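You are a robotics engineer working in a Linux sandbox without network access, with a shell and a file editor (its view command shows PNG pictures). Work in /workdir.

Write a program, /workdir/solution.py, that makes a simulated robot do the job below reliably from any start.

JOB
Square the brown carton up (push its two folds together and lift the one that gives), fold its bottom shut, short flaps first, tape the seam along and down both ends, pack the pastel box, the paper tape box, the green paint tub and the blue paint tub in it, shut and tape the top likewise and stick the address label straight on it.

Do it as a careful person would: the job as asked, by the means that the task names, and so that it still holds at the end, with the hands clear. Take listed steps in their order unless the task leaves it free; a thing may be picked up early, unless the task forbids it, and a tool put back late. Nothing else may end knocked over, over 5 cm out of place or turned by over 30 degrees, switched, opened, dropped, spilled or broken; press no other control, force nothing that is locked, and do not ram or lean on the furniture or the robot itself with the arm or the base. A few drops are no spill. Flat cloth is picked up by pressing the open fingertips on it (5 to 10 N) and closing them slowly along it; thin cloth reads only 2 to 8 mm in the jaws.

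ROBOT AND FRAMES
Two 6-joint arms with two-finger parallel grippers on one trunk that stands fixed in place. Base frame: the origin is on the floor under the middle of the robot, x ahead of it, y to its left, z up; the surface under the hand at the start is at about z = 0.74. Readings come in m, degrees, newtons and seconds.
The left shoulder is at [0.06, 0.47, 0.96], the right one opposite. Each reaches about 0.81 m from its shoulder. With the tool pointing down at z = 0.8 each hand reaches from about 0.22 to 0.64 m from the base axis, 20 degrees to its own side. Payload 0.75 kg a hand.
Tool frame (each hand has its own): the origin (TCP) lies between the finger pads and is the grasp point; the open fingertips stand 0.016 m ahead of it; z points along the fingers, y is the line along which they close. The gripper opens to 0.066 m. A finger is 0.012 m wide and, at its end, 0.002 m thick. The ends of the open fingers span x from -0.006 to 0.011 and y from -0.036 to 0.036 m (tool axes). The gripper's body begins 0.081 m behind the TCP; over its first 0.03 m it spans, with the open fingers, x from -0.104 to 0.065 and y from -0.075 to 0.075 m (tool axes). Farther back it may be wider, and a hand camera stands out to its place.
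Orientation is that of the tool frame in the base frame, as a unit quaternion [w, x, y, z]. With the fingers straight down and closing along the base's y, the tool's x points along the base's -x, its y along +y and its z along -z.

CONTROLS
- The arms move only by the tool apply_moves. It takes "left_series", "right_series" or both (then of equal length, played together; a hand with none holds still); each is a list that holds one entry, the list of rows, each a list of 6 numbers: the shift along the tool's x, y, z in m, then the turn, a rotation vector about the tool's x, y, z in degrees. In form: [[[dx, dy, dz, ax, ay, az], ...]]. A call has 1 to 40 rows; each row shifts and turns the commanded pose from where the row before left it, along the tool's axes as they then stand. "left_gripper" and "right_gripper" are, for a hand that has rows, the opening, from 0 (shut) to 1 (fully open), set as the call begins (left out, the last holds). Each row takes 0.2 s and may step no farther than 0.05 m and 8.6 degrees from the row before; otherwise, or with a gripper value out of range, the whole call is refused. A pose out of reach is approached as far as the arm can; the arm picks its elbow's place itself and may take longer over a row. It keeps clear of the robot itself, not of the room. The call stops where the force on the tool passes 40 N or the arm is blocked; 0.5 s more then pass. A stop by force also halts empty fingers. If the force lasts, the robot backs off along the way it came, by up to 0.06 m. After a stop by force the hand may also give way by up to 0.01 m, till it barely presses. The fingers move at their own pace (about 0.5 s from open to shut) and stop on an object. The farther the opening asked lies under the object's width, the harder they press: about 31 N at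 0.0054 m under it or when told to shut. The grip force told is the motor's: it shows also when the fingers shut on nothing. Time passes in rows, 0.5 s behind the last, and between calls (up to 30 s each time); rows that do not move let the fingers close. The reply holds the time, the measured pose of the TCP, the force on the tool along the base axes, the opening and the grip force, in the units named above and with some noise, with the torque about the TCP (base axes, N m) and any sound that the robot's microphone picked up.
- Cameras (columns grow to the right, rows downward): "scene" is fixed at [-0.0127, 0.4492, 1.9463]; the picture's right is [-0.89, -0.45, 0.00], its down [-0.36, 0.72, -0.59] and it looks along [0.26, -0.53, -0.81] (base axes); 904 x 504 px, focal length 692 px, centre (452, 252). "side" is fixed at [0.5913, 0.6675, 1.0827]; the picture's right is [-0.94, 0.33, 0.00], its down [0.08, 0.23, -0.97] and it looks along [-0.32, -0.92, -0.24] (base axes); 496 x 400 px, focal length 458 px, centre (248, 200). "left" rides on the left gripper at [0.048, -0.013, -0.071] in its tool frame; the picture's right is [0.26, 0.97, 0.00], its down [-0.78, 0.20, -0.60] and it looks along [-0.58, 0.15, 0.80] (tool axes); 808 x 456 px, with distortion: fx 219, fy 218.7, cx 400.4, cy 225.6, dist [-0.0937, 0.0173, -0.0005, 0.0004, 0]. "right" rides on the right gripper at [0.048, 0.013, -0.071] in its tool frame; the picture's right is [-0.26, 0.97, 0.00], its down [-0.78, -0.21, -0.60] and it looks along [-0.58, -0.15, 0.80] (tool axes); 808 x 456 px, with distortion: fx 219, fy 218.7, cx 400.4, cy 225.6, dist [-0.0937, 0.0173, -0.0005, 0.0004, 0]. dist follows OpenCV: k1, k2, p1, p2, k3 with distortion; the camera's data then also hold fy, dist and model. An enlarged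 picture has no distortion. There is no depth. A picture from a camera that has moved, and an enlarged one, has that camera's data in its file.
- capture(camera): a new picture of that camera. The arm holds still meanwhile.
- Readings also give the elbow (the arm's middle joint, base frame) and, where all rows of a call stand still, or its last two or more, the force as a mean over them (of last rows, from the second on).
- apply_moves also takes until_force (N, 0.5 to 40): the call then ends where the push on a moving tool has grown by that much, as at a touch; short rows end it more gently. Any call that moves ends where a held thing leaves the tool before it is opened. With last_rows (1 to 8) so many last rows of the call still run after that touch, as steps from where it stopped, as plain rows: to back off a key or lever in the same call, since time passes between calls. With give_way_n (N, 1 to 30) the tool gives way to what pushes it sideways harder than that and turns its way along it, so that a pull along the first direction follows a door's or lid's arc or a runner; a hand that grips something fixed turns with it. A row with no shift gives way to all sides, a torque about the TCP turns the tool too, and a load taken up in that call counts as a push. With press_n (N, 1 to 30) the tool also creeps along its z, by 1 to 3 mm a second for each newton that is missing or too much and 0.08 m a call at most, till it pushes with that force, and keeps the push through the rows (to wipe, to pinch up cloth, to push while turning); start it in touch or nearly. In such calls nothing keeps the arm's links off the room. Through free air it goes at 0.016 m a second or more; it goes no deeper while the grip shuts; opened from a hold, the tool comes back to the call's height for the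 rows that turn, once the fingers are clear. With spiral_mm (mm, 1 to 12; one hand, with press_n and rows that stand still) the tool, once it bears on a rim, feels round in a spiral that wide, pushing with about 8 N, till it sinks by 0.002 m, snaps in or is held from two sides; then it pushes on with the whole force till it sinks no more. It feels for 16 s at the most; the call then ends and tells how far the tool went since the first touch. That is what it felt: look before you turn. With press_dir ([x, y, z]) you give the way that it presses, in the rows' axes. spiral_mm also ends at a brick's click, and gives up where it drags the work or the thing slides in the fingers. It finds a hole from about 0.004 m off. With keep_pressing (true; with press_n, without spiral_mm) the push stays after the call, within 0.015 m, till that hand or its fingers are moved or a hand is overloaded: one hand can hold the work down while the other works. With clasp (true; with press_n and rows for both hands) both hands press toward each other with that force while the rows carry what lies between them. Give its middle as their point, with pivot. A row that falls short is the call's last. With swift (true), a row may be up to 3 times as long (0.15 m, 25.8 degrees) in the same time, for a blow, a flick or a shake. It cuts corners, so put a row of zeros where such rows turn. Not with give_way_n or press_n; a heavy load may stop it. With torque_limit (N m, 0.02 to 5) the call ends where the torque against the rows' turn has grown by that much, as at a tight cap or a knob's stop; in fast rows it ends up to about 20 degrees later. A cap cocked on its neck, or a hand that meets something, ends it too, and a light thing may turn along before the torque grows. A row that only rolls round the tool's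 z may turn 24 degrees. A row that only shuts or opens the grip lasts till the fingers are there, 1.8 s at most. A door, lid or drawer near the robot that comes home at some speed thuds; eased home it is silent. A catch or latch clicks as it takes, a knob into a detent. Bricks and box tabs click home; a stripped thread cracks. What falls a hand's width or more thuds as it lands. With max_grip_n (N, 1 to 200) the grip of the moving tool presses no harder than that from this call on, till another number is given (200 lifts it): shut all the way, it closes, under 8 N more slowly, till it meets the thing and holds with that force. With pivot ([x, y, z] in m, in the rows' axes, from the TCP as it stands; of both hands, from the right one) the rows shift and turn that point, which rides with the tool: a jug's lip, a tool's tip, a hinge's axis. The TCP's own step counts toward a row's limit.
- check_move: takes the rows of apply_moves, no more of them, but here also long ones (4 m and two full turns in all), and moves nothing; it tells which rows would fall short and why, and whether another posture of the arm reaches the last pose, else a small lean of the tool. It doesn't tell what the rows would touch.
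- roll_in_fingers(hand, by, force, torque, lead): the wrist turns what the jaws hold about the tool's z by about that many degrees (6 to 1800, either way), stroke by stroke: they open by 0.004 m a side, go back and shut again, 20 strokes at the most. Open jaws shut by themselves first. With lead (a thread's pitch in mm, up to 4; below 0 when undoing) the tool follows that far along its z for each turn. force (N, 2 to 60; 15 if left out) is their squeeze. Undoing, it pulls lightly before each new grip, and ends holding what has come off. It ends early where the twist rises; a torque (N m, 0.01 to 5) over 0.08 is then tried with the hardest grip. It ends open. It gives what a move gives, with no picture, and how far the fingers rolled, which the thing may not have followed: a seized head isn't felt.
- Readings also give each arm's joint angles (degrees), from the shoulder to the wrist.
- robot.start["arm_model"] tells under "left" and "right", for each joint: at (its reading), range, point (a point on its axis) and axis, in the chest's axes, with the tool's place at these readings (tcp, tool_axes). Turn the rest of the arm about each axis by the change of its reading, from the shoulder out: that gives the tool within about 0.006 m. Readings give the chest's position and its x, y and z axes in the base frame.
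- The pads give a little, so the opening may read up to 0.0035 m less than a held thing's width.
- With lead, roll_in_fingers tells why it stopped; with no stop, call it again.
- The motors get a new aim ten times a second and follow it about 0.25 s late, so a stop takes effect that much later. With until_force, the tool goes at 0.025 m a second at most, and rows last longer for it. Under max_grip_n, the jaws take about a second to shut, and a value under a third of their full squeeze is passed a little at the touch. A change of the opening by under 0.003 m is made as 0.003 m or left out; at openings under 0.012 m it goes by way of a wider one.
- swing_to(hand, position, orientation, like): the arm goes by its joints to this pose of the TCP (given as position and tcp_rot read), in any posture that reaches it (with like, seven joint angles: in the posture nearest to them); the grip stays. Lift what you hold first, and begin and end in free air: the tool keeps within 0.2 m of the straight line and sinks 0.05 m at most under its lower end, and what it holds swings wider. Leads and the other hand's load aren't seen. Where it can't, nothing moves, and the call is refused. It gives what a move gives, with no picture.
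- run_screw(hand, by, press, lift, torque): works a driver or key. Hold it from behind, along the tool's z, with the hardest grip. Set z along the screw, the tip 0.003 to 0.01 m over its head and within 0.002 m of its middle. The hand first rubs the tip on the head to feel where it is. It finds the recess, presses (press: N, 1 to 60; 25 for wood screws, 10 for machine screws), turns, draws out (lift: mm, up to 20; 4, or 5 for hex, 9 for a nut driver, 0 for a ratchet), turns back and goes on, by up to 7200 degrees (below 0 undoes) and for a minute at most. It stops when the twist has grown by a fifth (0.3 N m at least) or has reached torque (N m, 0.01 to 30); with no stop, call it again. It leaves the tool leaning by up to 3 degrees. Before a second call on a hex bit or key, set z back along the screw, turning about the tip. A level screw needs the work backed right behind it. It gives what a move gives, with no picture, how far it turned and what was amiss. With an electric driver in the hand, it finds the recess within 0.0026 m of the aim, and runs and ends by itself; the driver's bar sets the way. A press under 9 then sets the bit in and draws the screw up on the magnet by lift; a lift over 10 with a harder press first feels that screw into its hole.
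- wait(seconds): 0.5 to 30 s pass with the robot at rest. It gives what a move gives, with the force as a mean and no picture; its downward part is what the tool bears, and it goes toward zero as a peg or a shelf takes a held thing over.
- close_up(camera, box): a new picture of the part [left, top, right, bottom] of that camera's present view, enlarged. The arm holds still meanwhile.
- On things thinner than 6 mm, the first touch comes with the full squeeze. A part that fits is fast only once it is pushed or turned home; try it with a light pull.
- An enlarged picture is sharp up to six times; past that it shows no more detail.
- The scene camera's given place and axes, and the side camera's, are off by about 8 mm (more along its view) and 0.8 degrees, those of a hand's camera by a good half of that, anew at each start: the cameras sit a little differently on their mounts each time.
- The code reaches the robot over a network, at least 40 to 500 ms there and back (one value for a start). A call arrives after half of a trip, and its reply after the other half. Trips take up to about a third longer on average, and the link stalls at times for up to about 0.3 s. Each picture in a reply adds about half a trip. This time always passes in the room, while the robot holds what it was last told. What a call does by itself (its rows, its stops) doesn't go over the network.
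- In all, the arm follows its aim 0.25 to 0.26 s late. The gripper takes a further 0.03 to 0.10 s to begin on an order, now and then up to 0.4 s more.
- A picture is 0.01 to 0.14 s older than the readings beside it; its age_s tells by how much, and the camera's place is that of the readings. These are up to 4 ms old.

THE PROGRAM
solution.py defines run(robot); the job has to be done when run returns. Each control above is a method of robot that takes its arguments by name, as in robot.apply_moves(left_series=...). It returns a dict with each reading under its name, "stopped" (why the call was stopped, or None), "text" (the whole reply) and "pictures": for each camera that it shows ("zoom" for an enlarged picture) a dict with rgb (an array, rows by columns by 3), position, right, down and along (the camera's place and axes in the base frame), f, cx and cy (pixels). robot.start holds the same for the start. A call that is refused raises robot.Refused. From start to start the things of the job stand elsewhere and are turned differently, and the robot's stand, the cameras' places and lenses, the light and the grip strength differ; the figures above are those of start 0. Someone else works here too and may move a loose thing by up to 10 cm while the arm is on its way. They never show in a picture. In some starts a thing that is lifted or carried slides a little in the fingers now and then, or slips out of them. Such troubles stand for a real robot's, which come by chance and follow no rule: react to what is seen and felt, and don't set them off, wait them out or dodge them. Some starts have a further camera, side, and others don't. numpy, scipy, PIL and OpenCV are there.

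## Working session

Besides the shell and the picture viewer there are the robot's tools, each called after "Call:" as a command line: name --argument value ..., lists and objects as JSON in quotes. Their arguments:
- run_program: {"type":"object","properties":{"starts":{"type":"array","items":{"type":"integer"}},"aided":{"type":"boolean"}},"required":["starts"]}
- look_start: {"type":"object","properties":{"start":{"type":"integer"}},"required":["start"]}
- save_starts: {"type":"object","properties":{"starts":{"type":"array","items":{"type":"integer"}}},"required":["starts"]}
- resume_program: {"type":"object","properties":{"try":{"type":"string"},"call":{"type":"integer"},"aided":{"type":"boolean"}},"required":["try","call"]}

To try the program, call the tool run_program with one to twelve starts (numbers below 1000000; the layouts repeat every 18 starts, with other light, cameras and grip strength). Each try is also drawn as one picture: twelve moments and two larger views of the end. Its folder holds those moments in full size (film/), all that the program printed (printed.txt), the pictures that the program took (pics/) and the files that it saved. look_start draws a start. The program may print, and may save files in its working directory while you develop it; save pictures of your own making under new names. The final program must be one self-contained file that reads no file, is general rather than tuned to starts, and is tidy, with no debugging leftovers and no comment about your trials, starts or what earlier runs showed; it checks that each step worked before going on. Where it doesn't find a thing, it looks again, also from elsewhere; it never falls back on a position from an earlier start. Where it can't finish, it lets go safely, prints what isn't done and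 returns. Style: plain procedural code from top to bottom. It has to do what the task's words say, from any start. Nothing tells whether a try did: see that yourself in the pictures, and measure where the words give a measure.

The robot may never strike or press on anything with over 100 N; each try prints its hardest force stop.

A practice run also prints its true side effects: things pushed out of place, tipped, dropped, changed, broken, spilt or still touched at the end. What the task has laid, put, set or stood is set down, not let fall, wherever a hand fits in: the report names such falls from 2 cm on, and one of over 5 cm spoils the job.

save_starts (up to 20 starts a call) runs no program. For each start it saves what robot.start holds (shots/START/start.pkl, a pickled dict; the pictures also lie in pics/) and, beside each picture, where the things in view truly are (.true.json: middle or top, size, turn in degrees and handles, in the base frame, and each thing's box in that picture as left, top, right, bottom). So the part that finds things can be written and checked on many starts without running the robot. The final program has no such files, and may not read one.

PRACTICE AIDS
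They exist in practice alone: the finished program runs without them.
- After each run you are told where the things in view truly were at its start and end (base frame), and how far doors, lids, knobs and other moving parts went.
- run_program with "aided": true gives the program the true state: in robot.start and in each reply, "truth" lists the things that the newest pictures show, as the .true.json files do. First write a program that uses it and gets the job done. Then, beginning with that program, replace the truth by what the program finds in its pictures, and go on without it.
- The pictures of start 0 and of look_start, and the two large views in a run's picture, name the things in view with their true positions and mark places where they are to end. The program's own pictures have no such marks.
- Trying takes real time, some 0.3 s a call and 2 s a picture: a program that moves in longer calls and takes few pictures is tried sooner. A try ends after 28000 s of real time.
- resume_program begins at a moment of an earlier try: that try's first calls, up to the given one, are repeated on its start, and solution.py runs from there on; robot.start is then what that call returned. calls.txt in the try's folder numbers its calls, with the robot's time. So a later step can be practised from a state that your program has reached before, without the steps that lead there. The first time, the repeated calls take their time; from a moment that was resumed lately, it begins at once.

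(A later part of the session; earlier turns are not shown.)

```bash
cd /workdir && cat src/e_carton.py src/f_tape.py
```

```text
# ------------------------------------------------------ the standing carton

ON_FLAPS, ON_BOTTOM = 0.861, 0.7923
LID = 0.0523
LOW = V(0.010, 0, 0.016)
# Where the carton is worked on (x, y, yaw), bottom up and top up.
WORK = {ON_FLAPS: V(0.31, -0.12, -15), ON_BOTTOM: V(0.342, -0.13, -27)}


def frame():
    """The standing carton's middle, its yaw, and its axes along and across the seam."""
    x, y, yaw = S['seen', 'carton']
    return (V(x, y, S['level']), yaw) + axes(yaw)


def standing(short, x, y, yaw, shear, right, left):
    low = (0 if S['level'] == ON_FLAPS else 90,) * 4
    return posed(carton(shear, low, (right, short, left, short)), V(x, y, S['level']), rot(Z, yaw))


def see_carton(short, long, hands=HANDS):
    """Look at the standing carton, whose upper flaps should be at these angles. Gives the long flaps' true angles."""
    for attempt in range(4):
        pics = look_round(frame()[0], attempt, hands)
        at, guesses = S['seen', 'carton'], [(short, long)]
        if attempt:
            at = match(pics, 'carton', S['level'], at[:2] - 0.13, at[:2] + 0.13, at[2] + np.arange(-30, 31, 10), 0.006)[1]
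            guesses += [(0, min(long, 0)), (95, min(long, 0)), (95, 52)]
        fits = [fit(pics, lambda x: standing(a, *x), [*at, 90, b, b], [0.02, 0.02, 10, 5, 12, 12], 'tan', (30, 18, 10, 5, 3))
                for a, b in guesses]
        x, share = max(fits, key=lambda found: found[1])
        if share > 0.52 - 0.04 * attempt:
            S['seen', 'carton'] = x[:3]
            return x[4:]
    return None


def find_carton(short, long, hands=HANDS):
    found = see_carton(short, long, hands)
    if found is None:
        raise Failed('the carton was not made out')
    return found


def clasp(pose, start, end, lift):
    """Squeeze the carton between the open hands, lift it, turn it and set it down: pose(hand, point, share done, gap)."""
    inward = lambda h, done: pose(h, start, done, 0)[0] - pose(h, start, done, 1)[0]
    for h in HANDS:
        swing(h, pose(h, start + 0.13 * Z, 0, 0.04), grip=OPEN)
    move({h: [pose(h, start, 0, gap) for gap in (0.035, 0.022)] for h in HANDS})
    settle(*HANDS)
    gap = 0.003
    move(both(pose, start, 0, gap), step=0.004)
    for force in (4, 6, 8):
        for h in HANDS:
            S['push', h] = force * inward(h, 0.5)
        move(both(pose, start, 0, gap), hold=1)
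        gap -= np.mean([lag(h) @ inward(h, 0) for h in HANDS])
    first, last = V(*start[:2], lift), V(*end[:2], lift)
    S['taken'] = both(goal)
    move(both(pose, first, 0, gap), step=0.006)
    move({h: [pose(h, first + (last - first) * t, t, gap) for t in np.linspace(0, 1, 19)] for h in HANDS}, turn=5.1)
    move(both(pose, end + 0.025 * Z, 1, gap), step=0.012)
    move(both(pose, end - 0.001 * Z, 1, gap), step=0.004)
    S['push', 'left'], S['push', 'right'], S['taken'] = 0 * Z, 0 * Z, {}
    move({h: [pose(h, end + up * Z, 1, gap) for up, gap in ((0, 0.02), (0.04, 0.045), (0.17, 0.045))] for h in HANDS}, step=0.015)


def stand_up():
    """Turn the lying carton onto its top flaps, by its short walls."""
    def pose(h, point, done, gap):
        R = rot(u, -90 * done) @ aim(yaw + 90 - 90 * SIDE[h], 90, -90 * SIDE[h])
        return put(point - SIDE[h] * (0.1036 + gap) * u, R)

    for attempt in range(3):
        c, yaw, shear = S['tube']
        u, v = axes(yaw)
        last = V(0.315, -0.14, ON_FLAPS + 0.012)
        clasp(pose, c + 0.09 * Z + 0.09 / np.tan(np.radians(shear)) * u - 0.012 * v, last, 0.92)
        S['level'], S['seen', 'carton'], S['long'] = ON_FLAPS, V(*(last - 0.0164 * v)[:2], yaw), 0
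        if see_carton(0, 0) is not None:
            return
        S['tube'] = find_lying([80, 50])
    raise Failed('the carton did not stand')


def fold_short():
    """Push the short flaps in, and pinch each to its wall for a while, so that it springs back no farther than level."""
    c, yaw, u, v = frame()

    def pose(h, inside, up):
        R = aim(yaw + 90 - 90 * SIDE[h], 17, -90 * SIDE[h])
        inner = TIP + OPEN / 2 * Y * np.sign(R[2, 1])
        return put(c - SIDE[h] * (0.1018 - inside) * u + (0.047 + up) * Z, R, inner)

    arc = [(r * cs(angle)[1] - 0.002 * cs(angle)[0], r * cs(angle)[0]) for angle, r in ((-15, 0.055), (0, 0.055), (25, 0.052), (50, 0.046), (75, 0.041))]
    for h in HANDS:
        swing(h, pose(h, -0.03, 0.1), grip=OPEN)
    move(both(pose, *arc[0]))
    settle(*HANDS)
    move({h: [pose(h, *at) for at in arc + [(0.04, 0), (0.0375, -0.021)]] for h in HANDS}, step=0.007)
    S['push', 'left'] = S['push', 'right'] = -4 * Z
    for gap in (0.04, 0.026, 0.018, 0.0125):
        set_jaws(gap, max_grip_n=200)
    wait(20)
    S['push', 'left'] = S['push', 'right'] = 0 * Z
    set_jaws(OPEN)
    move({h: [pose(h, 0.04, 0.03), pose(h, 0.02, 0.11)] for h in HANDS}, step=0.012)


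def bring_carton(short, long):
    """Draw the carton by a long flap to where both arms can work on it."""
    target = WORK[S['level']]
    for attempt in range(3):
        if np.linalg.norm((S['seen', 'carton'] - target) / V(0.012, 0.015, 5)) < 1:
            return
        pinch = lambda x, y, yaw: (V(x, y, S['level'] + 0.09) - 0.072 * axes(yaw)[1], aim(yaw, 0, 180))
        here = S['seen', 'carton']
        p, R = pinch(*here)
        swing('right', (p + 0.07 * Z, R), grip=0.045)
        settle('right')
        go('right', (p, R), step=0.015)
        go('right', grip=0, hold=2)
        go('right', *[pinch(*(here + (target - here) * t)) for t in np.linspace(0, 1, 9)], step=0.01, turn=3)
        go('right', grip=0.04, hold=1)
        shift('right', 0.08 * Z)
        S['seen', 'carton'] = target
        find_carton(short, long)


def fold_long(start):
    """Push both long flaps shut at once and let the creases set. False if they met the short flaps."""
    c, yaw, u, v = frame()

    def pose(h, angle, out=0.0, up=0.0):
        (co, si), r = cs(angle), 0.055 - 0.012 * np.clip(angle / 90, 0, 1)
        point = c + SIDE[h] * (0.0718 - r * si + 0.002 * co + out) * v + (0.0505 + r * co + 0.002 * si + up) * Z
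        return put(point, aim(yaw - 90 * SIDE[h], 56), LOW)

    start = 1.25 * start - 18
    for h in HANDS:
        swing(h, pose(h, start, 0.025, 0.1), grip=OPEN)
    move(both(pose, start, 0.025))
    settle(*HANDS)
    move({h: [pose(h, angle) for angle in np.linspace(start, 30, 8)] for h in HANDS}, step=0.008)
    free = (lag('left') - lag('right')) @ v < 0.015
    if free:
        move({h: [pose(h, angle) for angle in (45, 60, 75, 90)] for h in HANDS}, step=0.008)
        S['push', 'left'] = S['push', 'right'] = -8 * Z
        move(both(pose, 90))
        wait(20)
        S['push', 'left'] = S['push', 'right'] = 0 * Z
    move({h: [pose(h, 90, 0.01, 0.05), pose(h, 90, 0.06, 0.12)] if free else [pose(h, start, 0.025), pose(h, start, 0.025, 0.1)] for h in HANDS}, step=0.012)
    return free


def fold_shut():
    """Fold the upper flaps, the short ones first. The long ones spring half open again."""
    long = S['long']
    for attempt in range(3):
        fold_short()
        find_carton(95, long)
        if S['level'] == ON_FLAPS:
            bring_carton(95, long)
        free = fold_long(long)
        long = find_carton(95, 52 if free else long)
        if long.min() > 35:
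            return
        long = long.min()
    raise Failed('the flaps did not fold')


def flip():
    """Turn the carton end over end, by its long walls. The hands are staggered, to clear the stand and the label."""
    def pose(h, point, done, gap):
        way = yaw * (1 - done)
        u, v = axes(way)
        R = rot(v, 25 - 180 * done) @ aim(way - 90 * SIDE[h], 82 + 20 * done, 180)
        return put(point + SIDE[h] * ((0.0736 + gap) * v - 0.012 * rot(v, -180 * done) @ u), R)

    end = V(0.312, -0.125, ON_BOTTOM)
    for attempt in range(3):
        c, yaw, _, _ = frame()
        clasp(pose, c - 0.017 * Z, end + 0.017 * Z, 0.945)
        S['level'], S['seen', 'carton'] = ON_BOTTOM, V(*end[:2], 0)
        if see_carton(0, 0) is not None:
            return
        S['level'] = ON_FLAPS
        find_carton(95, 90)
    raise Failed('the carton did not turn over')


def splay():
    """Bend the long top flaps outward, to make room for the hand, and draw the carton to its place by them."""
    def pose(h, at, angle, r=0.058, up=0.0):
        co, si = cs(angle)
        point = V(*at[:2], ON_BOTTOM + 0.0505 + r * co + up) + SIDE[h] * (0.0718 + r * si) * axes(at[2])[1]
        return point, aim(at[2] - 90 * SIDE[h], max(angle, 15), -90 * SIDE[h])

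    here, target = S['seen', 'carton'], WORK[ON_BOTTOM]
    for h in HANDS:
        swing(h, pose(h, here, 8, 0.058, 0.07), grip=0.05)
    settle(*HANDS)
    move(both(pose, here, 8), step=0.01)
    set_jaws(0, max_grip_n=200)
    move({h: [pose(h, here, angle) for angle in np.linspace(15, 82, 8)] for h in HANDS}, step=0.008)
    wait(20)
    move({h: [pose(h, here, angle) for angle in (70, 60, 48)] for h in HANDS}, step=0.01)
    move({h: [pose(h, here + (target - here) * t, 48) for t in np.linspace(0, 1, 7)] for h in HANDS}, step=0.01)
    set_jaws(0.03)
    move({h: [pose(h, target, 48, 0.1), pose(h, target, 48, 0.1, 0.07)] for h in HANDS}, step=0.015)
    S['seen', 'carton'] = target
    S['long'] = find_carton(0, -47).min()
# ------------------------------------------------------------------- taping

# In the gun's own axes: its roller, its nose, the middle of its roll, and where the handle is taken.
ROLLER, NOSE, ROLL, HANDLE = V(0.1415, -0.051, 0), V(0.153, -0.015, -0.029), V(0.037, 0.010, 0), V(-0.055, -0.015, -0.002)
HANDLE_WIDTH = 0.0227
TAIL = 0.05


def gun_way():
    """The gun's yaw, or the nearest that keeps the wrist's last joint off its limit while the gun is taken."""
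    x, y, yaw = S['seen', 'tape gun']
    return max(yaw, heading(V(x, y, 0) + rot(Z, yaw) @ HANDLE - shoulder('right')) + 8 - S['offset', 'right'][5])


def find_gun(attempt):
    """Look for the gun, from afar unless its place is known, and then from above its handle."""
    if attempt or ('seen', 'tape gun') not in S:
        pics = [picture('scene'), look_at('right', V(0.42, -0.5, TABLE), 0.3, 25 * (attempt % 3), 10)]
        S['seen', 'tape gun'] = match(pics, 'tape gun', TABLE, (0.22, -0.72), (0.62, -0.28), TOPS['tape gun'][3], 0.004)[1]
    for _ in range(3):
        x, y, yaw = S['seen', 'tape gun']
        if not spot([look_at('right', V(x, y, TABLE + 0.05) - 0.03 * axes(yaw)[0], 0.2, gun_way() + 4, 10, 180)], 'tape gun'):
            return False
        if np.linalg.norm(S['seen', 'tape gun'][:2] - (x, y)) < 0.03:
            return True
    return False


def see_hang():
    """Where the fingers hold the gun and how far it has swung in them, from the outline of its roll. False if it isn't there."""
    pic, (p, R) = picture('right'), S['at', 'right']

    def model(x):
        G = R @ aim(0, x[3], 180).T
        return posed([drum(ROLL, 0.053, 0.024)], p - G @ x[:3], G)

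    x, share = fit([pic], model, [-0.06, -0.015, -0.007, 50], [0.008, 0.003, 0.003, 4], 'tan', (40, 30, 18, 10, 5, 3))
    S['hang'] = V(x[0], HANDLE[1], x[2]), x[3]
    return share > 0.35 and abs(x[3] - 50) < 10 and abs(x[0] + 0.06) < 0.015


def take_gun():
    """Lift the gun with a light grip, so that it swings till its handle rests against the hand, and then hold it fast."""
    rise('right', 1.0)
    for attempt in range(6):
        if not find_gun(attempt // 2):
            continue
        (x, y, yaw), way = S['seen', 'tape gun'], gun_way()
        p, R = V(x, y, TABLE + 0.029) + rot(Z, yaw) @ HANDLE, aim(way, 10, 180)
        swing('right', (p - 0.05 * R[:, 2], R), grip=0.06)
        settle('right')
        go('right', (p, R), step=0.012)
        if way > yaw:
            shift('right', -(0.026 + 0.0017 * (way - yaw)) * axes(yaw)[1], step=0.005)
            shift('right', 0.008 * axes(yaw)[1])
        elif lag('right')[2] < 0.007:
            S.setdefault('gun home', V(x, y, yaw))
            go('right', grip=0, hold=5, max_grip_n=12)
        if holds('right', HANDLE_WIDTH):
            S['load', 'right'], S['hang'] = 0.35, (HANDLE, 50)
            go('right', *gun_arc(S['seen', 'tape gun'])[::-1], (p + 0.2 * Z, R), step=0.012)
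            set_jaws(0, ['right'], max_grip_n=200)
            if holds('right', HANDLE_WIDTH) and see_hang():
                return
            lay_gun()
        go('right', grip=0.06, hold=2)
        rise('right', 1.0)
    raise Failed('the tape gun could not be taken')


def gun_arc(at):
    """The hand's way down to the table when the gun's nose rests on it."""
    G, arm = rot(Z, at[2]), V(S['hang'][0][0], *HANDLE[1:]) - NOSE
    return [(V(*at[:2], TABLE + 0.029) + G @ (NOSE + rot(Y, angle) @ arm), aim(at[2], 10, 180)) for angle in range(40, -1, -8)]


def lay_gun():
    """Lay the gun back where it was. False if it has been lost on the way."""
    arc = gun_arc(S['gun home'])
    p, R = arc[0]
    swing('right', (p + 0.08 * Z, R))
    held = holds('right', HANDLE_WIDTH)
    if held:
        go('right', (p + 0.01 * Z, R), step=0.015)
        go('right', *arc, step=0.012, max_grip_n=15)
    S['load', 'right'], S['seen', 'tape gun'] = 0.0, S['gun home']
    go('right', grip=0.06, hold=2)
    shift('right', -0.1 * R[:, 2])
    return held


def gun_pose(along, up, lean, aside=0.0):
    """The hand's pose that has the roller so far along the seam and above the lid, the gun leaning so far from level."""
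    c, _, u, v = frame()
    co, si = cs(lean)
    x, y = co * u - si * Z, si * u + co * Z
    G, (held, swung) = np.c_[x, y, np.cross(x, y)], S['hang']
    return c + along * u + aside * v + (LID + up) * Z + G @ (held - ROLLER), G @ aim(0, swung, 180)


def roll(*way):
    """Take the roller through places (along, up, lean), as long as the gun is held; gives the sounds that were heard."""
    S['heard'] = []
    if holds('right', HANDLE_WIDTH):
        go('right', *[gun_pose(*at) for at in way], step=0.005, turn=2)
    return S['heard']


def hold_lid(point, R, force):
    """Press the long flaps shut with the left hand."""
    swing('left', put(point + 0.08 * Z, R, LOW), grip=OPEN)
    settle('left')
    go('left', put(point, R, LOW), step=0.008)
    for share in (0.7, 1, 1.25):
        S['push', 'left'] = -share * force * Z
        go('left', hold=3)
        if share >= 1 and lag('left')[2] < 0.002:
            return


def let_lid():
    S['push', 'left'] = 0 * Z
    shift('left', 0.06 * Z, step=0.008)


def lay_tape():
    """Tape up the far end, along the seam and down the near end, and cut. Gives the rips heard on each of the three."""
    c, yaw, u, v = frame()
    top = c + LID * Z
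    hold_lid(top - 0.06 * u, aim(yaw, 40), 18)
    swing('right', gun_pose(0.13, 0.06, 100, -0.13))
    go('right', gun_pose(0.135, 0.0, 104, -0.06), gun_pose(0.13, -TAIL, 110), step=0.012)
    settle('right')
    for along in (0.088, 0.082, 0.076):
        far = roll((along + 0.012, -TAIL, 110), (along, -TAIL, 110), (along, -0.025, 110))
        if 'rip' in far:
            break
    roll((along + 0.002, -0.005, 110), (0.106, 0.012, 108), (0.1, 0.024, 102), (0.088, 0.024, 95), (0.088, 0.012, 92))
    S['push', 'right'] = -5 * Z
    lid = roll((0.06, 0.012, 86), (0.04, 0.012, 82))
    let_lid()
    shift('left', 0.1 * v - 0.02 * u)
    hold_lid(top + 0.056 * v, aim(yaw - 90, 50), 14)
    lid = lid + roll((0, 0.012, 76), (-0.05, 0.012, 66), (-0.095, 0.012, 50), (-0.108, 0.011, 48))
    S['push', 'right'] = 0 * Z
    roll((-0.12, 0.013, 46), (-0.135, 0.01, 42), (-0.135, -0.015, 36), (-0.112, -0.015, 36))
    for along in np.arange(-0.106, -0.08, 0.004):
        near = roll((along, -0.018, 36))
        if 'rip' in near:
            break
    near = near + roll((along + 0.001, -0.03, 36), (along + 0.001, -TAIL, 36))
    for lean in (44, 52, 60):
        if roll((along, -TAIL, lean))[-1:] == ['snap']:
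            break
    roll((-0.15, -0.04, lean))
    go('right', gun_pose(-0.15, 0.05, lean), step=0.015)
    let_lid()
    shift('left', 0.08 * v + 0.04 * Z)
    go('right', gun_pose(0, 0.08, 70), gun_pose(0.05, 0.08, 70, -0.12))
    return [sounds.count('rip') for sounds in (far, lid, near)]


def tape_seam():
    S.pop('gun home', None)
    taped = False
    for _ in range(4):
        take_gun()
        if not taped:
            find_carton(95, 52, ('left',))
            far, lid, near = lay_tape()
        put_back = lay_gun()
        taped = find_carton(95, 90).min() > 70 and far and lid > 5 and near
        if taped and put_back:
            return
    raise Failed('the gun could not be put back' if taped else 'the tape did not take')
```

```bash
cd /workdir && cat src/g_pack.py src/h_run.py dev/full.py dev/dbg.py dev/mk.py dev/final.py dev/sub.py
```

```text
# ------------------------------------------------------------------ packing

# Each thing's place in the carton: along and across the seam, the height that it stands on, and the hand's tilt.
PACKING = {
    'pastel box': (0.059, 0.016, 0.750, 22),
    'paper tape box': (-0.002, 0.016, 0.7436, 0),
    'green paint tub': (-0.002, 0.040, 0.7736, 0),
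    'blue paint tub': (-0.002, -0.008, 0.7736, 0),
}


def lower_in(name):
    """Set what the right hand holds into the carton. False if it was lost on the way."""
    c, yaw, u, v = frame()
    (_, width, height, _), (along, across, base, tilt) = GOODS[name], PACKING[name]
    R, point = rot(v, -tilt) @ aim(yaw + 90, 10), c + along * u + across * v
    low = base + (height - BITE) * cs(tilt)[0] + width / 2 * cs(tilt)[1]
    at = lambda z: put(V(*point[:2], z), R)
    swing('right', at(0.97))
    go('right', at(low + 0.1))
    settle('right')
    if not holds('right', width):
        release('right', width + 0.008)
        go('right', at(0.97))
        return False
    go('right', at(low + 0.02), step=0.012)
    go('right', at(low), step=0.004)
    release('right', width + 0.008)
    go('right', at(low + 0.02), step=0.007)
    go('right', at(0.97), step=0.015)
    S['seen', name] = V(*point[:2], yaw + 90)
    return True


def pack(name):
    for attempt in range(8):
        rest('left')
        c, _, u, v = frame()
        if not find('right', name, base_of(name), attempt):
            survey([name], attempt + 1)
        elif oblong(*(S['seen', name][:2] - c[:2]) @ np.c_[u, v][:2], 0.2, 0.14) < 0:
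            return
        elif base_of(name) == TABLE:
            park(name)
        else:
            way = 90 + wrap(S['seen', name][2] - 90, 180) if 'box' in name else 90
            if grasp('right', name, aim(way, 10), attempt) and lower_in(name):
                return
    raise Failed('the %s could not be packed' % name)


def pack_all():
    for name in PACKING:
        pack(name)
    S['long'] = find_carton(0, S['long']).min()


# ---------------------------------------------------------------- the label

def take_label():
    """Pinch the end that stands out over the feeder and draw the label off. Gives the hand's axes in the label's."""
    for attempt in range(5):
        rise('left', 1.0, grip=OPEN)
        for _ in range(2):
            x, y, yaw = S['seen', 'address label']
            seen = spot([look_at('left', V(x, y, 0.815) - 0.02 * axes(yaw + 90)[0], 0.13, yaw + 90 - 15 * attempt, 25)], 'address label')
        if not seen:
            survey(['address label'], attempt)
            continue
        x, y, yaw = S['seen', 'address label']
        w = axes(yaw + 90)[0]
        askew = np.clip(-108 - yaw, -20, 12)
        R, end = rot(Z, yaw + 90) @ rot(Y, 22) @ aim(askew, 90, 90), V(x, y, 0.815) - 0.029 * w
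        back = -0.04 * axes(yaw + 90 + askew)[0]
        swing('left', put(end + back + 0.13 * Z, R), grip=0.03)
        go('left', put(end + back + 0.005 * Z, R))
        settle('left')
        go('left', put(end, R), step=0.008)
        go('left', grip=0, hold=3, max_grip_n=200)
        go('left', put(end - 0.03 * w + 0.005 * Z, R), put(end - 0.07 * w + 0.02 * Z, R), step=0.005)
        go('left', put(end - 0.08 * w + 0.15 * Z, R), step=0.015)
        left_over = match([picture('left')], 'address label', TABLE, V(x, y) - 0.03, V(x, y) + 0.03, [yaw], 0.002)[0]
        if left_over < TOPS['address label'][4] or S['gap', 'left'] > 0.0002:
            return rot(Y, 35) @ aim(askew, 90, 90)
    raise Failed('the address label could not be taken')


def dab(point, R):
    go('right', put(point + 0.012 * Z, R, LOW))
    go('right', put(point, R, LOW), step=0.004)
    S['push', 'right'] = -6 * Z
    go('right', hold=2)


def ease_off():
    S['push', 'right'] = 0 * Z
    shift('right', 0.012 * Z, step=0.006)


def stick_label():
    """Lay the label's free end on the lid beside the seam, hold that down, let go and press the rest."""
    rest('right')
    held = take_label()
    find_carton(95, 90, ('right',))
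    c, yaw, u, v = frame()
    middle, R, press = c + LID * Z + 0.02 * u + 0.036 * v, rot(Z, yaw) @ held, aim(yaw + 90, 15)
    at = lambda up, back=0.0: put(middle + (0.045 - back - np.sqrt(0.074 ** 2 - (1.05 * up) ** 2)) * u + up * Z, R)
    swing('left', (at(0.052)[0] + 0.05 * Z, R))
    go('left', (at(0.052)[0] + 0.012 * Z, R))
    settle('left')
    go('left', *[at(up) for up in (0.05, 0.042, 0.035, 0.028)], step=0.004)
    swing('right', put(middle + 0.03 * u + 0.08 * Z, press, LOW), grip=0)
    settle('right')
    dab(middle + 0.03 * u, press)
    go('left', grip=0.008, hold=2)
    go('left', at(0.032, 0.03), step=0.005)
    go('left', (at(0.032, 0.06)[0] + 0.06 * Z, R))
    ease_off()
    for along in (0.012, -0.005, -0.022, -0.037):
        dab(middle + along * u, press)
        ease_off()
    rest('right', 'left')
    S['seen', 'stuck label'] = V(*middle[:2], yaw)
    views = ((yaw + 60, 0), (yaw + 90, 20), (yaw + 30, 15))
    if not any(spot([look_at('right', middle, 0.15, *view)], 'stuck label', c[2] + LID, 0.025) for view in views):
        raise Failed('the label is not seen on the lid')
    if abs(wrap(S['seen', 'stuck label'][2] - yaw, 180)) > 8:
        raise Failed('the label sits askew')
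# ------------------------------------------------------------------ the job

STEPS = [
    ('look the table over', get_ready),
    ('set the goods aside', clear_table),
    ('square the carton up', square_up),
    ('stand it bottom up', stand_up),
    ('fold the bottom shut', fold_shut),
    ('tape the bottom', tape_seam),
    ('turn the carton over', flip),
    ('open its top wide', splay),
    ('pack the goods', pack_all),
    ('fold the top shut', fold_shut),
    ('tape the top', tape_seam),
    ('stick the label on', stick_label),
]


def let_go():
    """Put back whatever is held and take the hands away."""
    S['push', 'left'] = S['push', 'right'] = 0 * Z
    if S['load', 'right']:
        rise('right', 1.2)
        lay_gun()
    if S['taken']:
        move({h: [drawn_in(h, V(*p[:2], goal(h)[0][2]), R), (p, R)] for h, (p, R) in S['taken'].items()}, step=0.01)
    set_jaws(OPEN)
    rest('right', 'left')


def run(robot):
    begin(robot)
    for k, (_, step) in enumerate(STEPS):
        try:
            step()
        except (Failed, robot.Refused) as reason:
            print('Stopped, as %s. Not done: %s.' % (reason, '; '.join(name for name, _ in STEPS[k:])))
            break
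    try:
        let_go()
    except (Failed, robot.Refused) as reason:
        print('The hands are not clear, as %s.' % reason)
traced('see_carton','lay_tape','see_hang','fold_long','find_lying')
def loud(name,bad):
    g=globals()[name]
    def w(*a,**k):
        r=g(*a,**k)
        if bad(r): log('%4d'%S['n'],'!!',name,[x for x in a if isinstance(x,(str,int))],r); tell_of(*[x for x in a if isinstance(x,str) and len(x)>6]) if any(isinstance(x,str) and len(x)>6 for x in a) else 0
        return r
    globals()[name]=w
for _n in('grasp','find','lower_in','find_gun'): loud(_n,lambda r:not r)
_w=wait
def wait(t):
    _w(t)
    if t==20 and S['gap','left']<0.03 and S['gap','left']>0.008: log('       pinch',*['%s g %.1f lag %s'%(h[0],S['gap',h]*1000,ints(lag(h)*1000)) for h in HANDS])
after('fold_short',lambda r:tell('short'))
after('fold_long',lambda r,*a:tell('long'))
after('push_folds',lambda r,*a:tell('pushed'))
after('lay_tape',lambda r:(tell('taped'),inhand()))
after('lay_gun',lambda r:tell_of('gun'))
after('lower_in',lambda r,n:inbox(n))
after('take_label',lambda r:lab('off'))
after('see_hang',lambda r:overlay('g') if not r else 0)
after('see_carton',lambda r,*a:overlay('c') if S['fit'][1]<0.56 else 0)
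_pf=push_folds; _mv=move
def push_folds(c,yaw,*a):
    global move
    def move(w,**k):
        r=_mv(w,**k)
        if np.linalg.norm(S['push','left'])>0.1 or k.get('step')==0.003: log('%4d    push %.0f'%(S['n'],np.linalg.norm(S['push','left'])),*['%s z %d lag %s F %s'%(h[0],S['at',h][0][2]*1000,ints(lag(h)*1000),ints(S['force',h])) for h in HANDS])
        return r
    _pf(c,yaw,*a); move=_mv
def staged(k,f):
    def g():
        if k<S.get('step',0): return
        log('==',k,STEPS[k][0]); f(); S['step']=k+1
        if k>1: tell()
        mark('%d'%(k+1))
        if k in(5,8,11): peek('scene',frame()[0],0.22)
    return g
STEPS=[(n,staged(k,globals()[f.__name__])) for k,(n,f) in enumerate(STEPS)]
_b2=begin
def begin(robot): _b2(robot); S['mute']=True; S.setdefault('taken',{})
def print(*a): builtins.print(*a); log(*a)
_run=run
@guarded
def run(robot):
    _run(robot)
    if 'level' in S: lab('end'); tell_of('paint','pastel','paper')

# ---- development only
import pickle,base64,zlib,builtins,time
def log(*a):
    with open('log.txt','a') as f: f.write(' '.join(str(x) for x in a)+'\n')
def ints(v): return ','.join('%d'%round(x) for x in v)
_call=call; _begin=begin; _send=send
def call(name,**k):
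    r=_call(name,**k); S['n']=S.get('n',0)+1; S['t']=r.get('time_s',S.get('t',0))
    if r.get('truth'):
        S['truth']={t['name']:t for t in r['truth']}
    ex=[l[:110] for l in r['text'].split('\n') if (l.startswith('heard') and not (S.get('mute') and set(l[6:].replace(',',' ').split())<={'rip'})) or 'out of reach' in l or 'would meet' in l]
    if r.get('stopped') or ex: log('%4d >>'%S['n'],name,(r.get('stopped') or '')[:100],*ex)
    return r
def begin(robot):
    if RESUME:
        S.update(pickle.loads(zlib.decompress(base64.b64decode(RESUME[min(RESUME,key=lambda t:abs(t-robot.start.get('time_s',0)))])))); S['robot']=robot
        for h in HANDS: S.setdefault(('push',h),np.zeros(3))
        if ('order','left') in S: return
        old=dict(S); _begin(robot); S.update({k:old[k] for k in old if k in('n','truth','boxyaw') or k[0]=='cam'})
        S['offset','left']=V(-1.2,-0.2,-0.2,2.6,1.8,-4.2); S['offset','right']=V(-0.9,0.5,-0.3,2.3,0.3,-3.0)
        wait(0.5); relax(*HANDS); return
    _begin(robot)
    S['truth']={t['name']:t for t in robot.start.get('truth',[])}
    for c in ('scene','side'):
        if c in robot.start['pictures']: S['cam',c]={k:v for k,v in robot.start['pictures'][c].items() if k!='rgb'}
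def show(tag='',hs=HANDS):
    for h in ([hs] if isinstance(hs,str) else hs):
        log('%4d %s %s %s lag %s F %s g %.1f q %s'%(S['n'],tag,h[0],ints(S['at',h][0]*1000),ints(lag(h)*1000),ints(S['force',h]),S['gap',h]*1000,ints(joints(h))))
def mark(name):
    pickle.dump({k:v for k,v in S.items() if k!='robot'},open('ck_%s.pkl'%name,'wb')); log('MARK',name,S['n'],'t %d'%S.get('t',0))
def _project(pic,P):
    d=np.array(P)-pic['position']; return pic['f']*(d@pic['right'])/(d@pic['along'])+pic['cx'],pic['f']*(d@pic['down'])/(d@pic['along'])+pic['cy']
def peek(cam,P=None,size=0.3):
    if P is None: return call('capture',camera=cam)
    c=S['cam',cam]; u,v=_project(c,P); d=np.linalg.norm(np.array(P)-c['position']); s=c['f']*size/d/2
    H,W=int(c['cy']*2),int(c['cx']*2); sx=s*W/H
    return call('close_up',camera=cam,box=[int(max(0,u-sx)),int(max(0,v-s)),int(min(W,u+sx)),int(min(H,v+s))])
def now(n): return S['truth'].get('brown carton '+n,{}).get('now')
def true_shear():
    for n in ('left wall','right wall'):
        if now(n) is not None: return now(n)
    return 180-now('back wall') if now('back wall') is not None else -1
def true_box():
    T=S['truth']; g=lambda n:V(*T['brown carton'+n]['centre']) if 'brown carton'+n in T else None
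    yaw=T['brown carton']['yaw'] if 'brown carton' in T else S.get('boxyaw',0); S['boxyaw']=yaw
    l,r,f,b=g(' left wall'),g(' right wall'),g(''),g(' back wall')
    if l is not None and r is not None: return (l+r)/2,heading(r-l)
    if f is not None and b is not None: return (f+b)/2,yaw
    return None,yaw
def tell(tag=''):
    if not S.get('truth'): return
    c,yaw=true_box(); T=S['truth']; o=[]
    for e,m in (('bottom','B'),('top','T')):
        o.append(m+' '+' '.join('%s%s'%(s[0],'?' if now(s+' '+e+' flap') is None else '%d'%round(now(s+' '+e+' flap'))) for s in ('left','right','front','back')))
    log('       B',tag,'?' if c is None else ints(c*1000),'yaw %.0f'%yaw,'tilt',T.get('brown carton',{}).get('tilt'),'lw %.1f'%true_shear(),'|',' | '.join(o))
def tell_of(*keys):
    for n,t in S.get('truth',{}).items():
        if any(k in n for k in keys) and 'centre' in t: log('       T',n,ints(V(*t['centre'])*1000),'yaw',t.get('yaw'),'tilt',t.get('tilt'),t.get('foot_top_z'))
TRUE={'tape gun':'blue tape gun','flat carton':'brown carton'}
_match=match
def match(pics,name,base,low,high,yaws,cell):
    r=_match(pics,name,base,low,high,yaws,cell); t=S.get('truth',{}).get(TRUE.get(name,name))
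    if (cell<0.002 or high[0]-low[0]>0.3) and not (S.get('mute') and r[0]>1.5*TOPS[name][4] and name!='tape gun'):
        log('%4d   match'%S['n'],name,'%.2f'%r[0],ints(r[1]*V(1000,1000,1)),'' if not t else 'err '+ints(np.r_[1000*(r[1][:2]-t['centre'][:2]),wrap(r[1][2]-t['yaw'],180)*(len(yaws)>1)]))
    return r
_fit=fit
def fit(pics,model,x,spread,kind,reaches):
    r=_fit(pics,model,x,spread,kind,reaches); S['fit']=r
    if len(x)<20 and not S.get('quiet'): log('%4d   fit'%S['n'],'%.2f'%r[1],ints(r[0][:2]*1000),' '.join('%.1f'%a for a in r[0][2:]))
    S['lastfit']=None; LAST[:]=[pics,model(r[0]),kind]
    return r
LAST=[]
def overlay(tag):
    pics,parts,kind=LAST; ims=[]
    for p in pics[:4]:
        im=np.clip(p['rgb'],0,255).astype(np.uint8).copy(); im[p['free']==0]//=2
        pts=project(p,np.vstack([k[0] for k in parts])); w,at,out,n=edges(p,parts,kind,3)
        lo,hi=np.clip(pts.min(0)-20,0,im.shape[1::-1]).astype(int),np.clip(pts.max(0)+20,0,im.shape[1::-1]).astype(int)
        if (hi-lo).min()<10: continue
        k=min(400/(hi-lo)[0],290/(hi-lo)[1]); im=cv2.resize(im[lo[1]:hi[1],lo[0]:hi[0]],None,fx=k,fy=k)
        for a in (pts-lo+0.5)*k: cv2.circle(im,(int(a[0]),int(a[1])),0,(0,0,255),-1)
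        for a in (at-lo+0.5)*k: cv2.circle(im,(int(a[0]),int(a[1])),1,(255,0,0),-1)
        ims.append(np.pad(im[:290,:400],((0,290-min(290,im.shape[0])),(0,400-min(400,im.shape[1])),(0,0))))
    if ims: cv2.imwrite('fit_%04d_%s.png'%(S['n'],tag),np.hstack(ims)[...,::-1])
def traced(*names):
    for n in names:
        def make(n,f):
            def g(*a,**k):
                r=f(*a,**k); log('%4d'%S['n'],n,*[x if isinstance(x,str) else np.round(x,3).tolist() for x in a if not isinstance(x,(dict,list,tuple))],'->',r if not isinstance(r,(tuple,np.ndarray)) else [x if isinstance(x,str) else np.round(x,3).tolist() for x in r]); return r
            return g
        globals()[n]=make(n,globals()[n])
def guarded(f):
    def run(robot):
        import traceback
        try: f(robot)
        except Exception: log(traceback.format_exc()[-600:])
        log('END call',S.get('n'),'t %d'%S.get('t',0))
    return run
def inhand():
    p,Rt=S['at','right']; t=S['truth'].get('blue tape gun')
    if t: log('       gun in tool',ints(Rt.T@(V(*t['centre'])-p)*1000),'tilt',t['tilt'],t['foot_top_z'])
def after(name,f):
    g=globals()[name]
    def w(*a,**k):
        r=g(*a,**k); f(r,*a); return r
    globals()[name]=w
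def ends(tag):
    c,yaw,u,v=frame(); top=c+LID*Z; ims=[]; rise('right',1.0)
    for s in(1,-1):
        R=aim(yaw+(90 if s<0 else 0),0,(180 if s>0 else -90)); p=top+s*0.15*u+0.02*Z
        R=aim(yaw+40,10,140) if s>0 else aim(yaw+60,0,60)
        swing('right',drawn_in('right',p+0.1*Z,R),grip=OPEN); go('right',drawn_in('right',p,R)); pic=picture('right'); rise('right',1.0)
        a,b=np.meshgrid(np.arange(-0.08,0.08,0.0005),np.arange(-0.01,0.11,0.0005))
        im=np.clip(cv2.remap(pic['rgb'],np.float32(project(pic,top+s*0.1036*u+a[...,None]*v-b[...,None]*Z)),None,cv2.INTER_LINEAR)*1.3,0,255).astype(np.uint8)
        for k in range(11): cv2.line(im,(0,20+20*k),(30 if k%5 else 60,20+20*k),(255,0,0),1)
        ims.append(im)
    R=aim(yaw+90,10,0); swing('right',drawn_in('right',top+0.1*Z+0.03*v,R)); pic=picture('right')
    a,b=np.meshgrid(np.arange(-0.12,0.12,0.000667),np.arange(-0.08,0.08,0.000667))
    ims.append(np.clip(cv2.remap(pic['rgb'],np.float32(project(pic,top+a[...,None]*u-b[...,None]*v)),None,cv2.INTER_LINEAR),0,255).astype(np.uint8)[:240])
    cv2.imwrite('ends_%s.png'%tag,np.hstack(ims)[...,::-1])
def true_roller(lean):
    t=S['truth'].get('blue tape gun'); c,yaw=true_box(); p,R=S['at','right']
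    if not t: return ''
    G=R@aim(0,S['hang'][1],180).T; o='tool '+ints(R.T@(V(*t['centre'])-p)*1000)
    if c is not None: S['tb']=c
    if 'tb' in S: o+=' roller '+ints(rot(Z,-frame()[1])@(V(*t['centre'])+G@ROLLER-S['tb']-LID*Z)*1000)+' box '+ints(rot(Z,-frame()[1])@(S['tb']-frame()[0])*1000)
    return o
def trace_roll():
    g=roll
    def w(*way):
        r=g(*way); log('%4d    roll'%S['n'],ints(V(*way[-1])*V(1000,1000,1)),' '.join(r),'lag',ints(rot(Z,-frame()[1])@lag('right')*1000),'g %.1f'%(S['gap','right']*1000),'F',ints(rot(Z,-frame()[1])@S['force','right']),true_roller(way[-1][2])); return r
    globals()['roll']=w
def lab(tag):
    t=S['truth'].get('address label'); p,R=S['at','left']; c,yaw,u,v=frame()
    if t: log('%4d   label'%S['n'],tag,ints(V(*t['centre'])*1000),'yaw',t['yaw'],'tilt',t['tilt'],t.get('foot_top_z'),'in tool',ints(R.T@(V(*t['centre'])-p)*1000),'on box',ints(rot(Z,-yaw)@(V(*t['centre'])-c)*1000),'%.0f'%wrap(t['yaw']-yaw+90,180),'gap %.2f'%(S['gap','left']*1000),'lag',ints(lag('left')*1000))

def inbox(name):
    c,yaw,u,v=frame(); t=S['truth'].get(name); old=S['seen',name]
    if t: log('       in box',name,ints(rot(Z,-yaw)@(V(*t['centre'])-V(*c[:2],TABLE))*1000),'yaw %d'%wrap(t['yaw']-yaw-90,180),'tilt',t['tilt'])
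#!/usr/bin/env python3
"""mk.py exp [run ck]...: solution.py = src/*.py + dev/dbg.py + dev/exp.py; several states may be embedded"""
import sys,pickle,base64,zlib,glob
res={}
for r,ck in zip(sys.argv[2::2],sys.argv[3::2]):
    run=glob.glob('/workdir/runs/%s*'%(r if '_' in r else r.zfill(3)+'_'))[0]
    raw=open(run+'/ck_%s.pkl'%ck,'rb').read(); st=pickle.loads(raw); res[st['t']]=base64.b64encode(zlib.compress(raw)).decode()
    print('resume try',run.split('/')[-1],'call',st['n'],'t',st['t'])
src='RESUME=%r\n'%res+'\n\n'.join(open(f).read() for f in sorted(glob.glob('/workdir/src/*.py')))+open('/workdir/dev/dbg.py').read()+open('/workdir/dev/%s.py'%sys.argv[1]).read()
compile(src,'s','exec')
open('/workdir/solution.py','w').write(src)
#!/usr/bin/env python3
"""solution.py = src/*.py alone"""
import glob
src='\n\n'.join(open(f).read() for f in sorted(glob.glob('/workdir/src/*.py')))
compile(src,'s','exec'); open('/workdir/solution.py','w').write(src)
print(len(src.split('\n')),'lines; longest',max(map(len,src.split('\n'))))
def sub(f,*pairs):
    s=open(f).read()
    for a,b in pairs:
        assert s.count(a)==1,(f,a,s.count(a)); s=s.replace(a,b)
    open(f,'w').write(s)
```

```bash
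cd /workdir && cat runs/092_start57/log.txt | cut -c1-190 | awk '/== 2/,/MARK 3/' | head -60; echo ......; cat runs/092_start57/log.txt | cut -c1-190 | awk '/== 6/,0'
```

```text
== 2 square the carton up
 126   fit 0.92 335,-139 -67.8 1.7
 126 find_lying -> [[0.335, -0.139, 0.74], -67.763, 1.679]
 142   fit 0.86 311,-97 -83.1 1.7
 142 find_lying -> [[0.311, -0.097, 0.74], -83.146, 1.687]
 157   match flat carton 0.59 318,-90,-87 err -3,4,-1
 157   fit 0.89 317,-94 -86.5 1.7
 157 find_lying -> [[0.317, -0.094, 0.74], -86.497, 1.672]
 166    push 0 l z 755 lag 2,2,1 F -2,2,1 r z 762 lag 1,-1,1 F 3,-1,-4
 167    push 5 l z 755 lag -1,-1,1 F 0,5,2 r z 762 lag -2,0,0 F 0,-7,0
 168    push 9 l z 755 lag -3,-1,1 F -1,12,2 r z 762 lag -2,1,1 F 4,-11,0
 169    push 14 l z 755 lag -3,-1,0 F 1,19,2 r z 764 lag -3,1,2 F 0,-20,0
 170 >> apply_moves stopped in row 5 (left hand): the force on the tool passed its limit at 40 N (the readings are from 
 172 >> swing_to stopped (right hand): the force on the tool passed its limit at 40 N (the readings are from after th
 173    push 14 l z 755 lag 3,4,-1 F 0,7,4 r z 775 lag -3,3,1 F 0,-17,0
 174    push 10 l z 756 lag -1,0,2 F -2,13,-5 r z 774 lag -2,1,1 F 2,-12,0
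 175    push 10 l z 757 lag -2,-1,2 F 2,10,-5 r z 792 lag -3,1,2 F -4,-14,1
 176    push 6 l z 757 lag 0,0,3 F 0,9,-5 r z 816 lag 0,-2,1 F 0,-10,2
 177    push 3 l z 757 lag 1,1,3 F -1,7,-5 r z 836 lag 2,-1,1 F 3,-4,-2
       B pushed 324,-106,813 yaw -88 tilt 0 lw 85.1 | B l0 r? f1 b0 | T l-1 r0 f? b0
 189   match flat carton 0.34 312,-90,-91 err -12,11,-3
 189   fit 0.71 320,-101 -88.3 85.0
 189   fit 0.29 320,-99 -87.5 34.7
 189   fit 0.72 319,-101 -88.3 85.1
 189   fit 0.72 320,-101 -88.3 84.8
 189 find_lying -> [[0.32, -0.101, 0.74], -88.341, 84.808]
       B  324,-106,813 yaw -88 tilt 0 lw 85.1 | B l0 r0 f? b0 | T l-1 r0 f? b0
MARK 3 189 t 447
......
== 6 turn the carton over
 358   fit 0.85 308,-127 -0.9 91.6 3.3 5.6
 358 see_carton 0 0 -> [3.316, 5.632]
       B  314,-126,792 yaw 179 tilt 90 lw 87.2 | B l? r100 f91 b91 | T l-1 r0 f0 b1
MARK 7 358 t 928
== 7 open its top wide
 375   fit 0.78 344,-128 -27.5 93.8 -48.6 -47.1
 375 see_carton 0 -47 -> [-48.557, -47.107]
       B  349,-128,792 yaw 153 tilt 90 lw 87.2 | B l? r98 f90 b90 | T l-1 r0 f-48 b-47
MARK 8 375 t 988
== 8 pack the goods
       in box pastel box 66,23,19 yaw 0 tilt 2
       in box paper tape box 3,22,19 yaw 0 tilt 0
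       in box green paint tub 3,44,54 yaw -9 tilt 0
       in box blue paint tub 3,-3,55 yaw 62 tilt 0
 461   fit 0.78 344,-127 -27.5 93.8 -48.8 -47.0
 461 see_carton 0 -48.557 -> [-48.767, -47.032]
       B  349,-128,792 yaw 153 tilt 90 lw 87.2 | B l? r98 f90 b? | T l0 r0 f-48 b-47
MARK 9 461 t 1158
== 9 fold the top shut
 472 >> apply_moves stopped in row 1 (right hand): the held thing left the tool; the commanded pose is now the measured 
 477 >> apply_moves stopped in row 1 (left hand): the held thing left the tool; the commanded pose is now the measured o
       pinch l g 12.5 lag -2,1,0 r g 11.0 lag 1,-2,-3
       B short 348,-129,792 yaw 151 tilt 90 lw 87.2 | B l90 r98 f? b? | T l103 r98 f-48 b-47
 490   fit 0.78 343,-128 -28.7 94.0 -48.9 -46.9
 490 see_carton 95 -48.767 -> [-48.921, -46.85]
 502 fold_long -48.767 -> True
       B long 348,-129,792 yaw 151 tilt 90 lw 87.2 | B l? r? f90 b90 | T l103 r98 f53 b51
 507   fit 0.69 344,-129 -29.0 93.9 55.2 52.9
 507 see_carton 95 52 -> [55.204, 52.941]
       B  348,-129,792 yaw 151 tilt 90 lw 87.2 | B l? r98 f90 b? | T l103 r98 f53 b51
MARK 10 507 t 1291
== 10 tape the top
 510   match tape gun 0.67 443,-444,8 err -4,0,1
 519   fit 0.81 -60,-16 -0.0 50.1
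 519 see_hang -> True
 522   fit 0.82 344,-129 -29.4 94.1 55.4 51.0
 522 see_carton 95 52 -> [55.406, 51.012]
 546 >> apply_moves  heard: snap
 564 lay_tape -> [1, 0, 0]
       B taped 371,-139,792 yaw 151 tilt 90 lw 87.2 | B l? r? f? b90 | T l102 r98 f48 b53
       gun in tool 50,-16,61 tilt 96 [0.89, 1.223]
       T blue tape gun 465,-440,769 yaw 7.0 tilt 0 [0.74, 0.798]
 576   fit 0.73 367,-138 -29.9 93.8 55.1 55.6
 576 see_carton 95 90 -> [55.144, 55.593]
 579   match tape gun 0.61 461,-441,8 err -4,-1,1
 586   fit 0.81 -60,-16 -0.0 50.3
 586 see_hang -> True
 589   fit 0.81 367,-139 -30.2 93.9 55.5 53.6
 589 see_carton 95 52 -> [55.47, 53.567]
 602 >> apply_moves  heard: snap, rip, rip
Stopped, as the left arm cannot reach [ 0.398 -0.086  0.943]. Not done: tape the top; stick the label on.
 606 >> apply_moves  heard: snap
       T blue tape gun 448,-443,769 yaw 7.0 tilt 0 [0.74, 0.798]
 616   label end 533,210,815 yaw -113.0 tilt 0 [0.814, 0.816] in tool -271,-63,237 on box -32,385,23 7 gap 65.60 lag -1,3,1
       T pastel box 432,-150,757 yaw -121.0 tilt 0 [0.747, 0.767]
       T paper tape box 378,-119,758 yaw -121.0 tilt 0 [0.743, 0.773]
       T green paint tub 389,-100,794 yaw -130.0 tilt 0 [0.773, 0.814]
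       T blue paint tub 365,-140,794 yaw -57.0 tilt 0 [0.773, 0.814]
END call 616 t 1613
```

```bash
cd /workdir && cat runs/092_start38/log.txt | cut -c1-220 | awk '/== 11/,0'; echo; cat runs/092_start44/log.txt | cut -c1-220 | tail -22; echo; cat runs/092_start55/log.txt | cut -c1-220 | tail -22
```

```text
== 11 stick the label on
 565   match address label 0.63 591,98,-60 err -4,2,1
 576   label off 521,52,946 yaw -61.0 tilt 30 [0.925, 0.967] in tool 8,-4,47 on box 72,249,154 57 gap 0.00 lag -1,-1,-3
 579   fit 0.80 341,-136 -27.2 92.5 88.0 95.0
 579 see_carton 95 90 -> [88.024, 95.002]
 615   match stuck label 0.10 405,-78,92 
 617   match stuck label 0.11 352,-80,154 
 619   match stuck label 0.10 385,-148,152 
Stopped, as the label is not seen on the lid. Not done: stick the label on.
 622   label end 297,329,1000 yaw -38.0 tilt 90 [0.953, 1.048] in tool -7,-34,49 on box -252,393,208 79 gap 66.00 lag 1,2,0
       T pastel box 405,-153,757 yaw -118.0 tilt 0 [0.747, 0.767]
       T paper tape box 352,-124,759 yaw 62.0 tilt 0 [0.743, 0.774]
       T green paint tub 362,-102,794 yaw -141.0 tilt 0 [0.773, 0.814]
       T blue paint tub 339,-142,794 yaw -12.0 tilt 0 [0.773, 0.815]
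END call 622 t 1643

== 0 look the table over
  33   match flat carton 0.55 276,-78,-95 err -1,11,7
MARK 1 36 t 93
== 1 set the goods aside
  39   match tape gun 0.62 410,-498,5 err -1,-4,-1
  41   match tape gun 0.67 410,-498,8 err -1,-4,2
  48   match blue paint tub 0.50 474,-4,0 err -2,-2,0
  71   match blue paint tub 0.47 477,-2,0 err 1,0,0
MARK 2 124 t 274
== 2 square the carton up
 129   fit 0.70 276,-92 -101.0 2.5
 129 find_lying -> [[0.276, -0.092, 0.74], -101.037, 2.484]
 132 >> apply_moves stopped in row 2 (right hand): the arm was blocked (upper arm on something outside); the commanded p
 136 >> apply_moves stopped in row 3 (right hand): the arm was blocked (upper arm on something outside); the commanded p
 140 >> apply_moves stopped in row 3 (right hand): the arm was blocked (upper arm on something outside); the commanded p
Stopped, as the right arm is held up on its way to [ 0.265 -0.161  0.951]. Not done: square the carton up; stand it bottom up; fold the bottom shut; tape the bottom; turn the carton over; open its top wide; pack the good
END call 145 t 303

== 0 look the table over
  33   match flat carton 0.50 294,-132,-75 err 1,-5,2
MARK 1 36 t 94
== 1 set the goods aside
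  39   match tape gun 0.53 374,-470,20 err 0,0,-3
  41   match tape gun 0.66 375,-468,24 err 1,2,1
Stopped, as the left arm has no way to [ 0.02  -0.077  0.89 ]. Not done: set the goods aside; square the carton up; stand it bottom up; fold the bottom shut; tape the bottom; turn the carton over; open its top wide; pack
END call 65 t 167
```

```bash
cd /workdir && ls runs/092_start57 runs/092_start57/film; ls runs/092_start57/pics | tail -40 | tr '\n' ' '; sed -n '520,566p' runs/092_start57/calls.txt | cut -c1-260
```

```text
runs/092_start57:
calls.txt
ck_1.pkl
ck_10.pkl
ck_2.pkl
ck_3.pkl
ck_4.pkl
ck_5.pkl
ck_6.pkl
ck_7.pkl
ck_8.pkl
ck_9.pkl
film
film.png
log.txt
pics
printed.txt
solution.py

runs/092_start57/film:
00_0s.png
01_75s.png
02_125s.png
03_252s.png
04_448s.png
05_581s.png
06_749s.png
07_916s.png
08_1156s.png
09_1398s.png
10_1494s.png
11_1614s.png
511_right.json 511_right.png 512_scene.json 512_scene.png 513_zoom.json 513_zoom.png 540_left.json 540_left.png 541_right.json 541_right.png 542_scene.json 542_scene.png 557_left.json 557_left.png 558_right.json 558_right.png 559_scene.json 559_scene.png 562_right.json 562_right.png 571_right.json 571_right.png 573_left.json 573_left.png 574_scene.json 574_scene.png 628_left.json 628_left.png 629_right.json 629_right.png 630_scene.json 630_scene.png 633_right.json 633_right.png 640_right.json 640_right.png 642_left.json 642_left.png 643_scene.json 643_scene.png 520 1326.7 s apply_moves
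521 1326.8 s capture
522 1327.0 s capture
523 1330.9 s apply_moves
524 1332.3 s apply_moves
525 1333.8 s apply_moves
526 1335.2 s apply_moves
527 1336.7 s apply_moves
528 1340.1 s apply_moves
529 1342.2 s apply_moves
530 1344.3 s apply_moves
531 1346.3 s apply_moves
532 1354.4 s apply_moves
533 1359.0 s apply_moves
534 1363.1 s apply_moves
535 1367.2 s apply_moves
536 1371.3 s apply_moves
537 1378.4 s apply_moves
538 1383.0 s apply_moves
539 1386.1 s apply_moves
540 1388.1 s apply_moves
541 1393.8 s apply_moves
542 1395.2 s apply_moves
543 1398.5 s apply_moves
544 1400.5 s apply_moves
545 1402.6 s apply_moves
546 1409.3 s apply_moves
547 1415.8 s apply_moves
548 1421.8 s apply_moves
549 1423.5 s apply_moves
550 1424.9 s apply_moves
551 1426.6 s apply_moves
552 1428.0 s apply_moves
553 1429.5 s apply_moves
554 1430.9 s apply_moves
555 1432.4 s apply_moves
556 1435.0 s apply_moves
557 1437.5 s apply_moves
558 1439.9 s apply_moves
559 1442.4 s apply_moves
560 1446.6 s apply_moves
561 1449.1 s apply_moves
562 1452.1 s apply_moves
563 1454.0 s apply_moves
564 1457.7 s apply_moves
565 1463.0 s apply_moves
566 1468.2 s apply_moves
```

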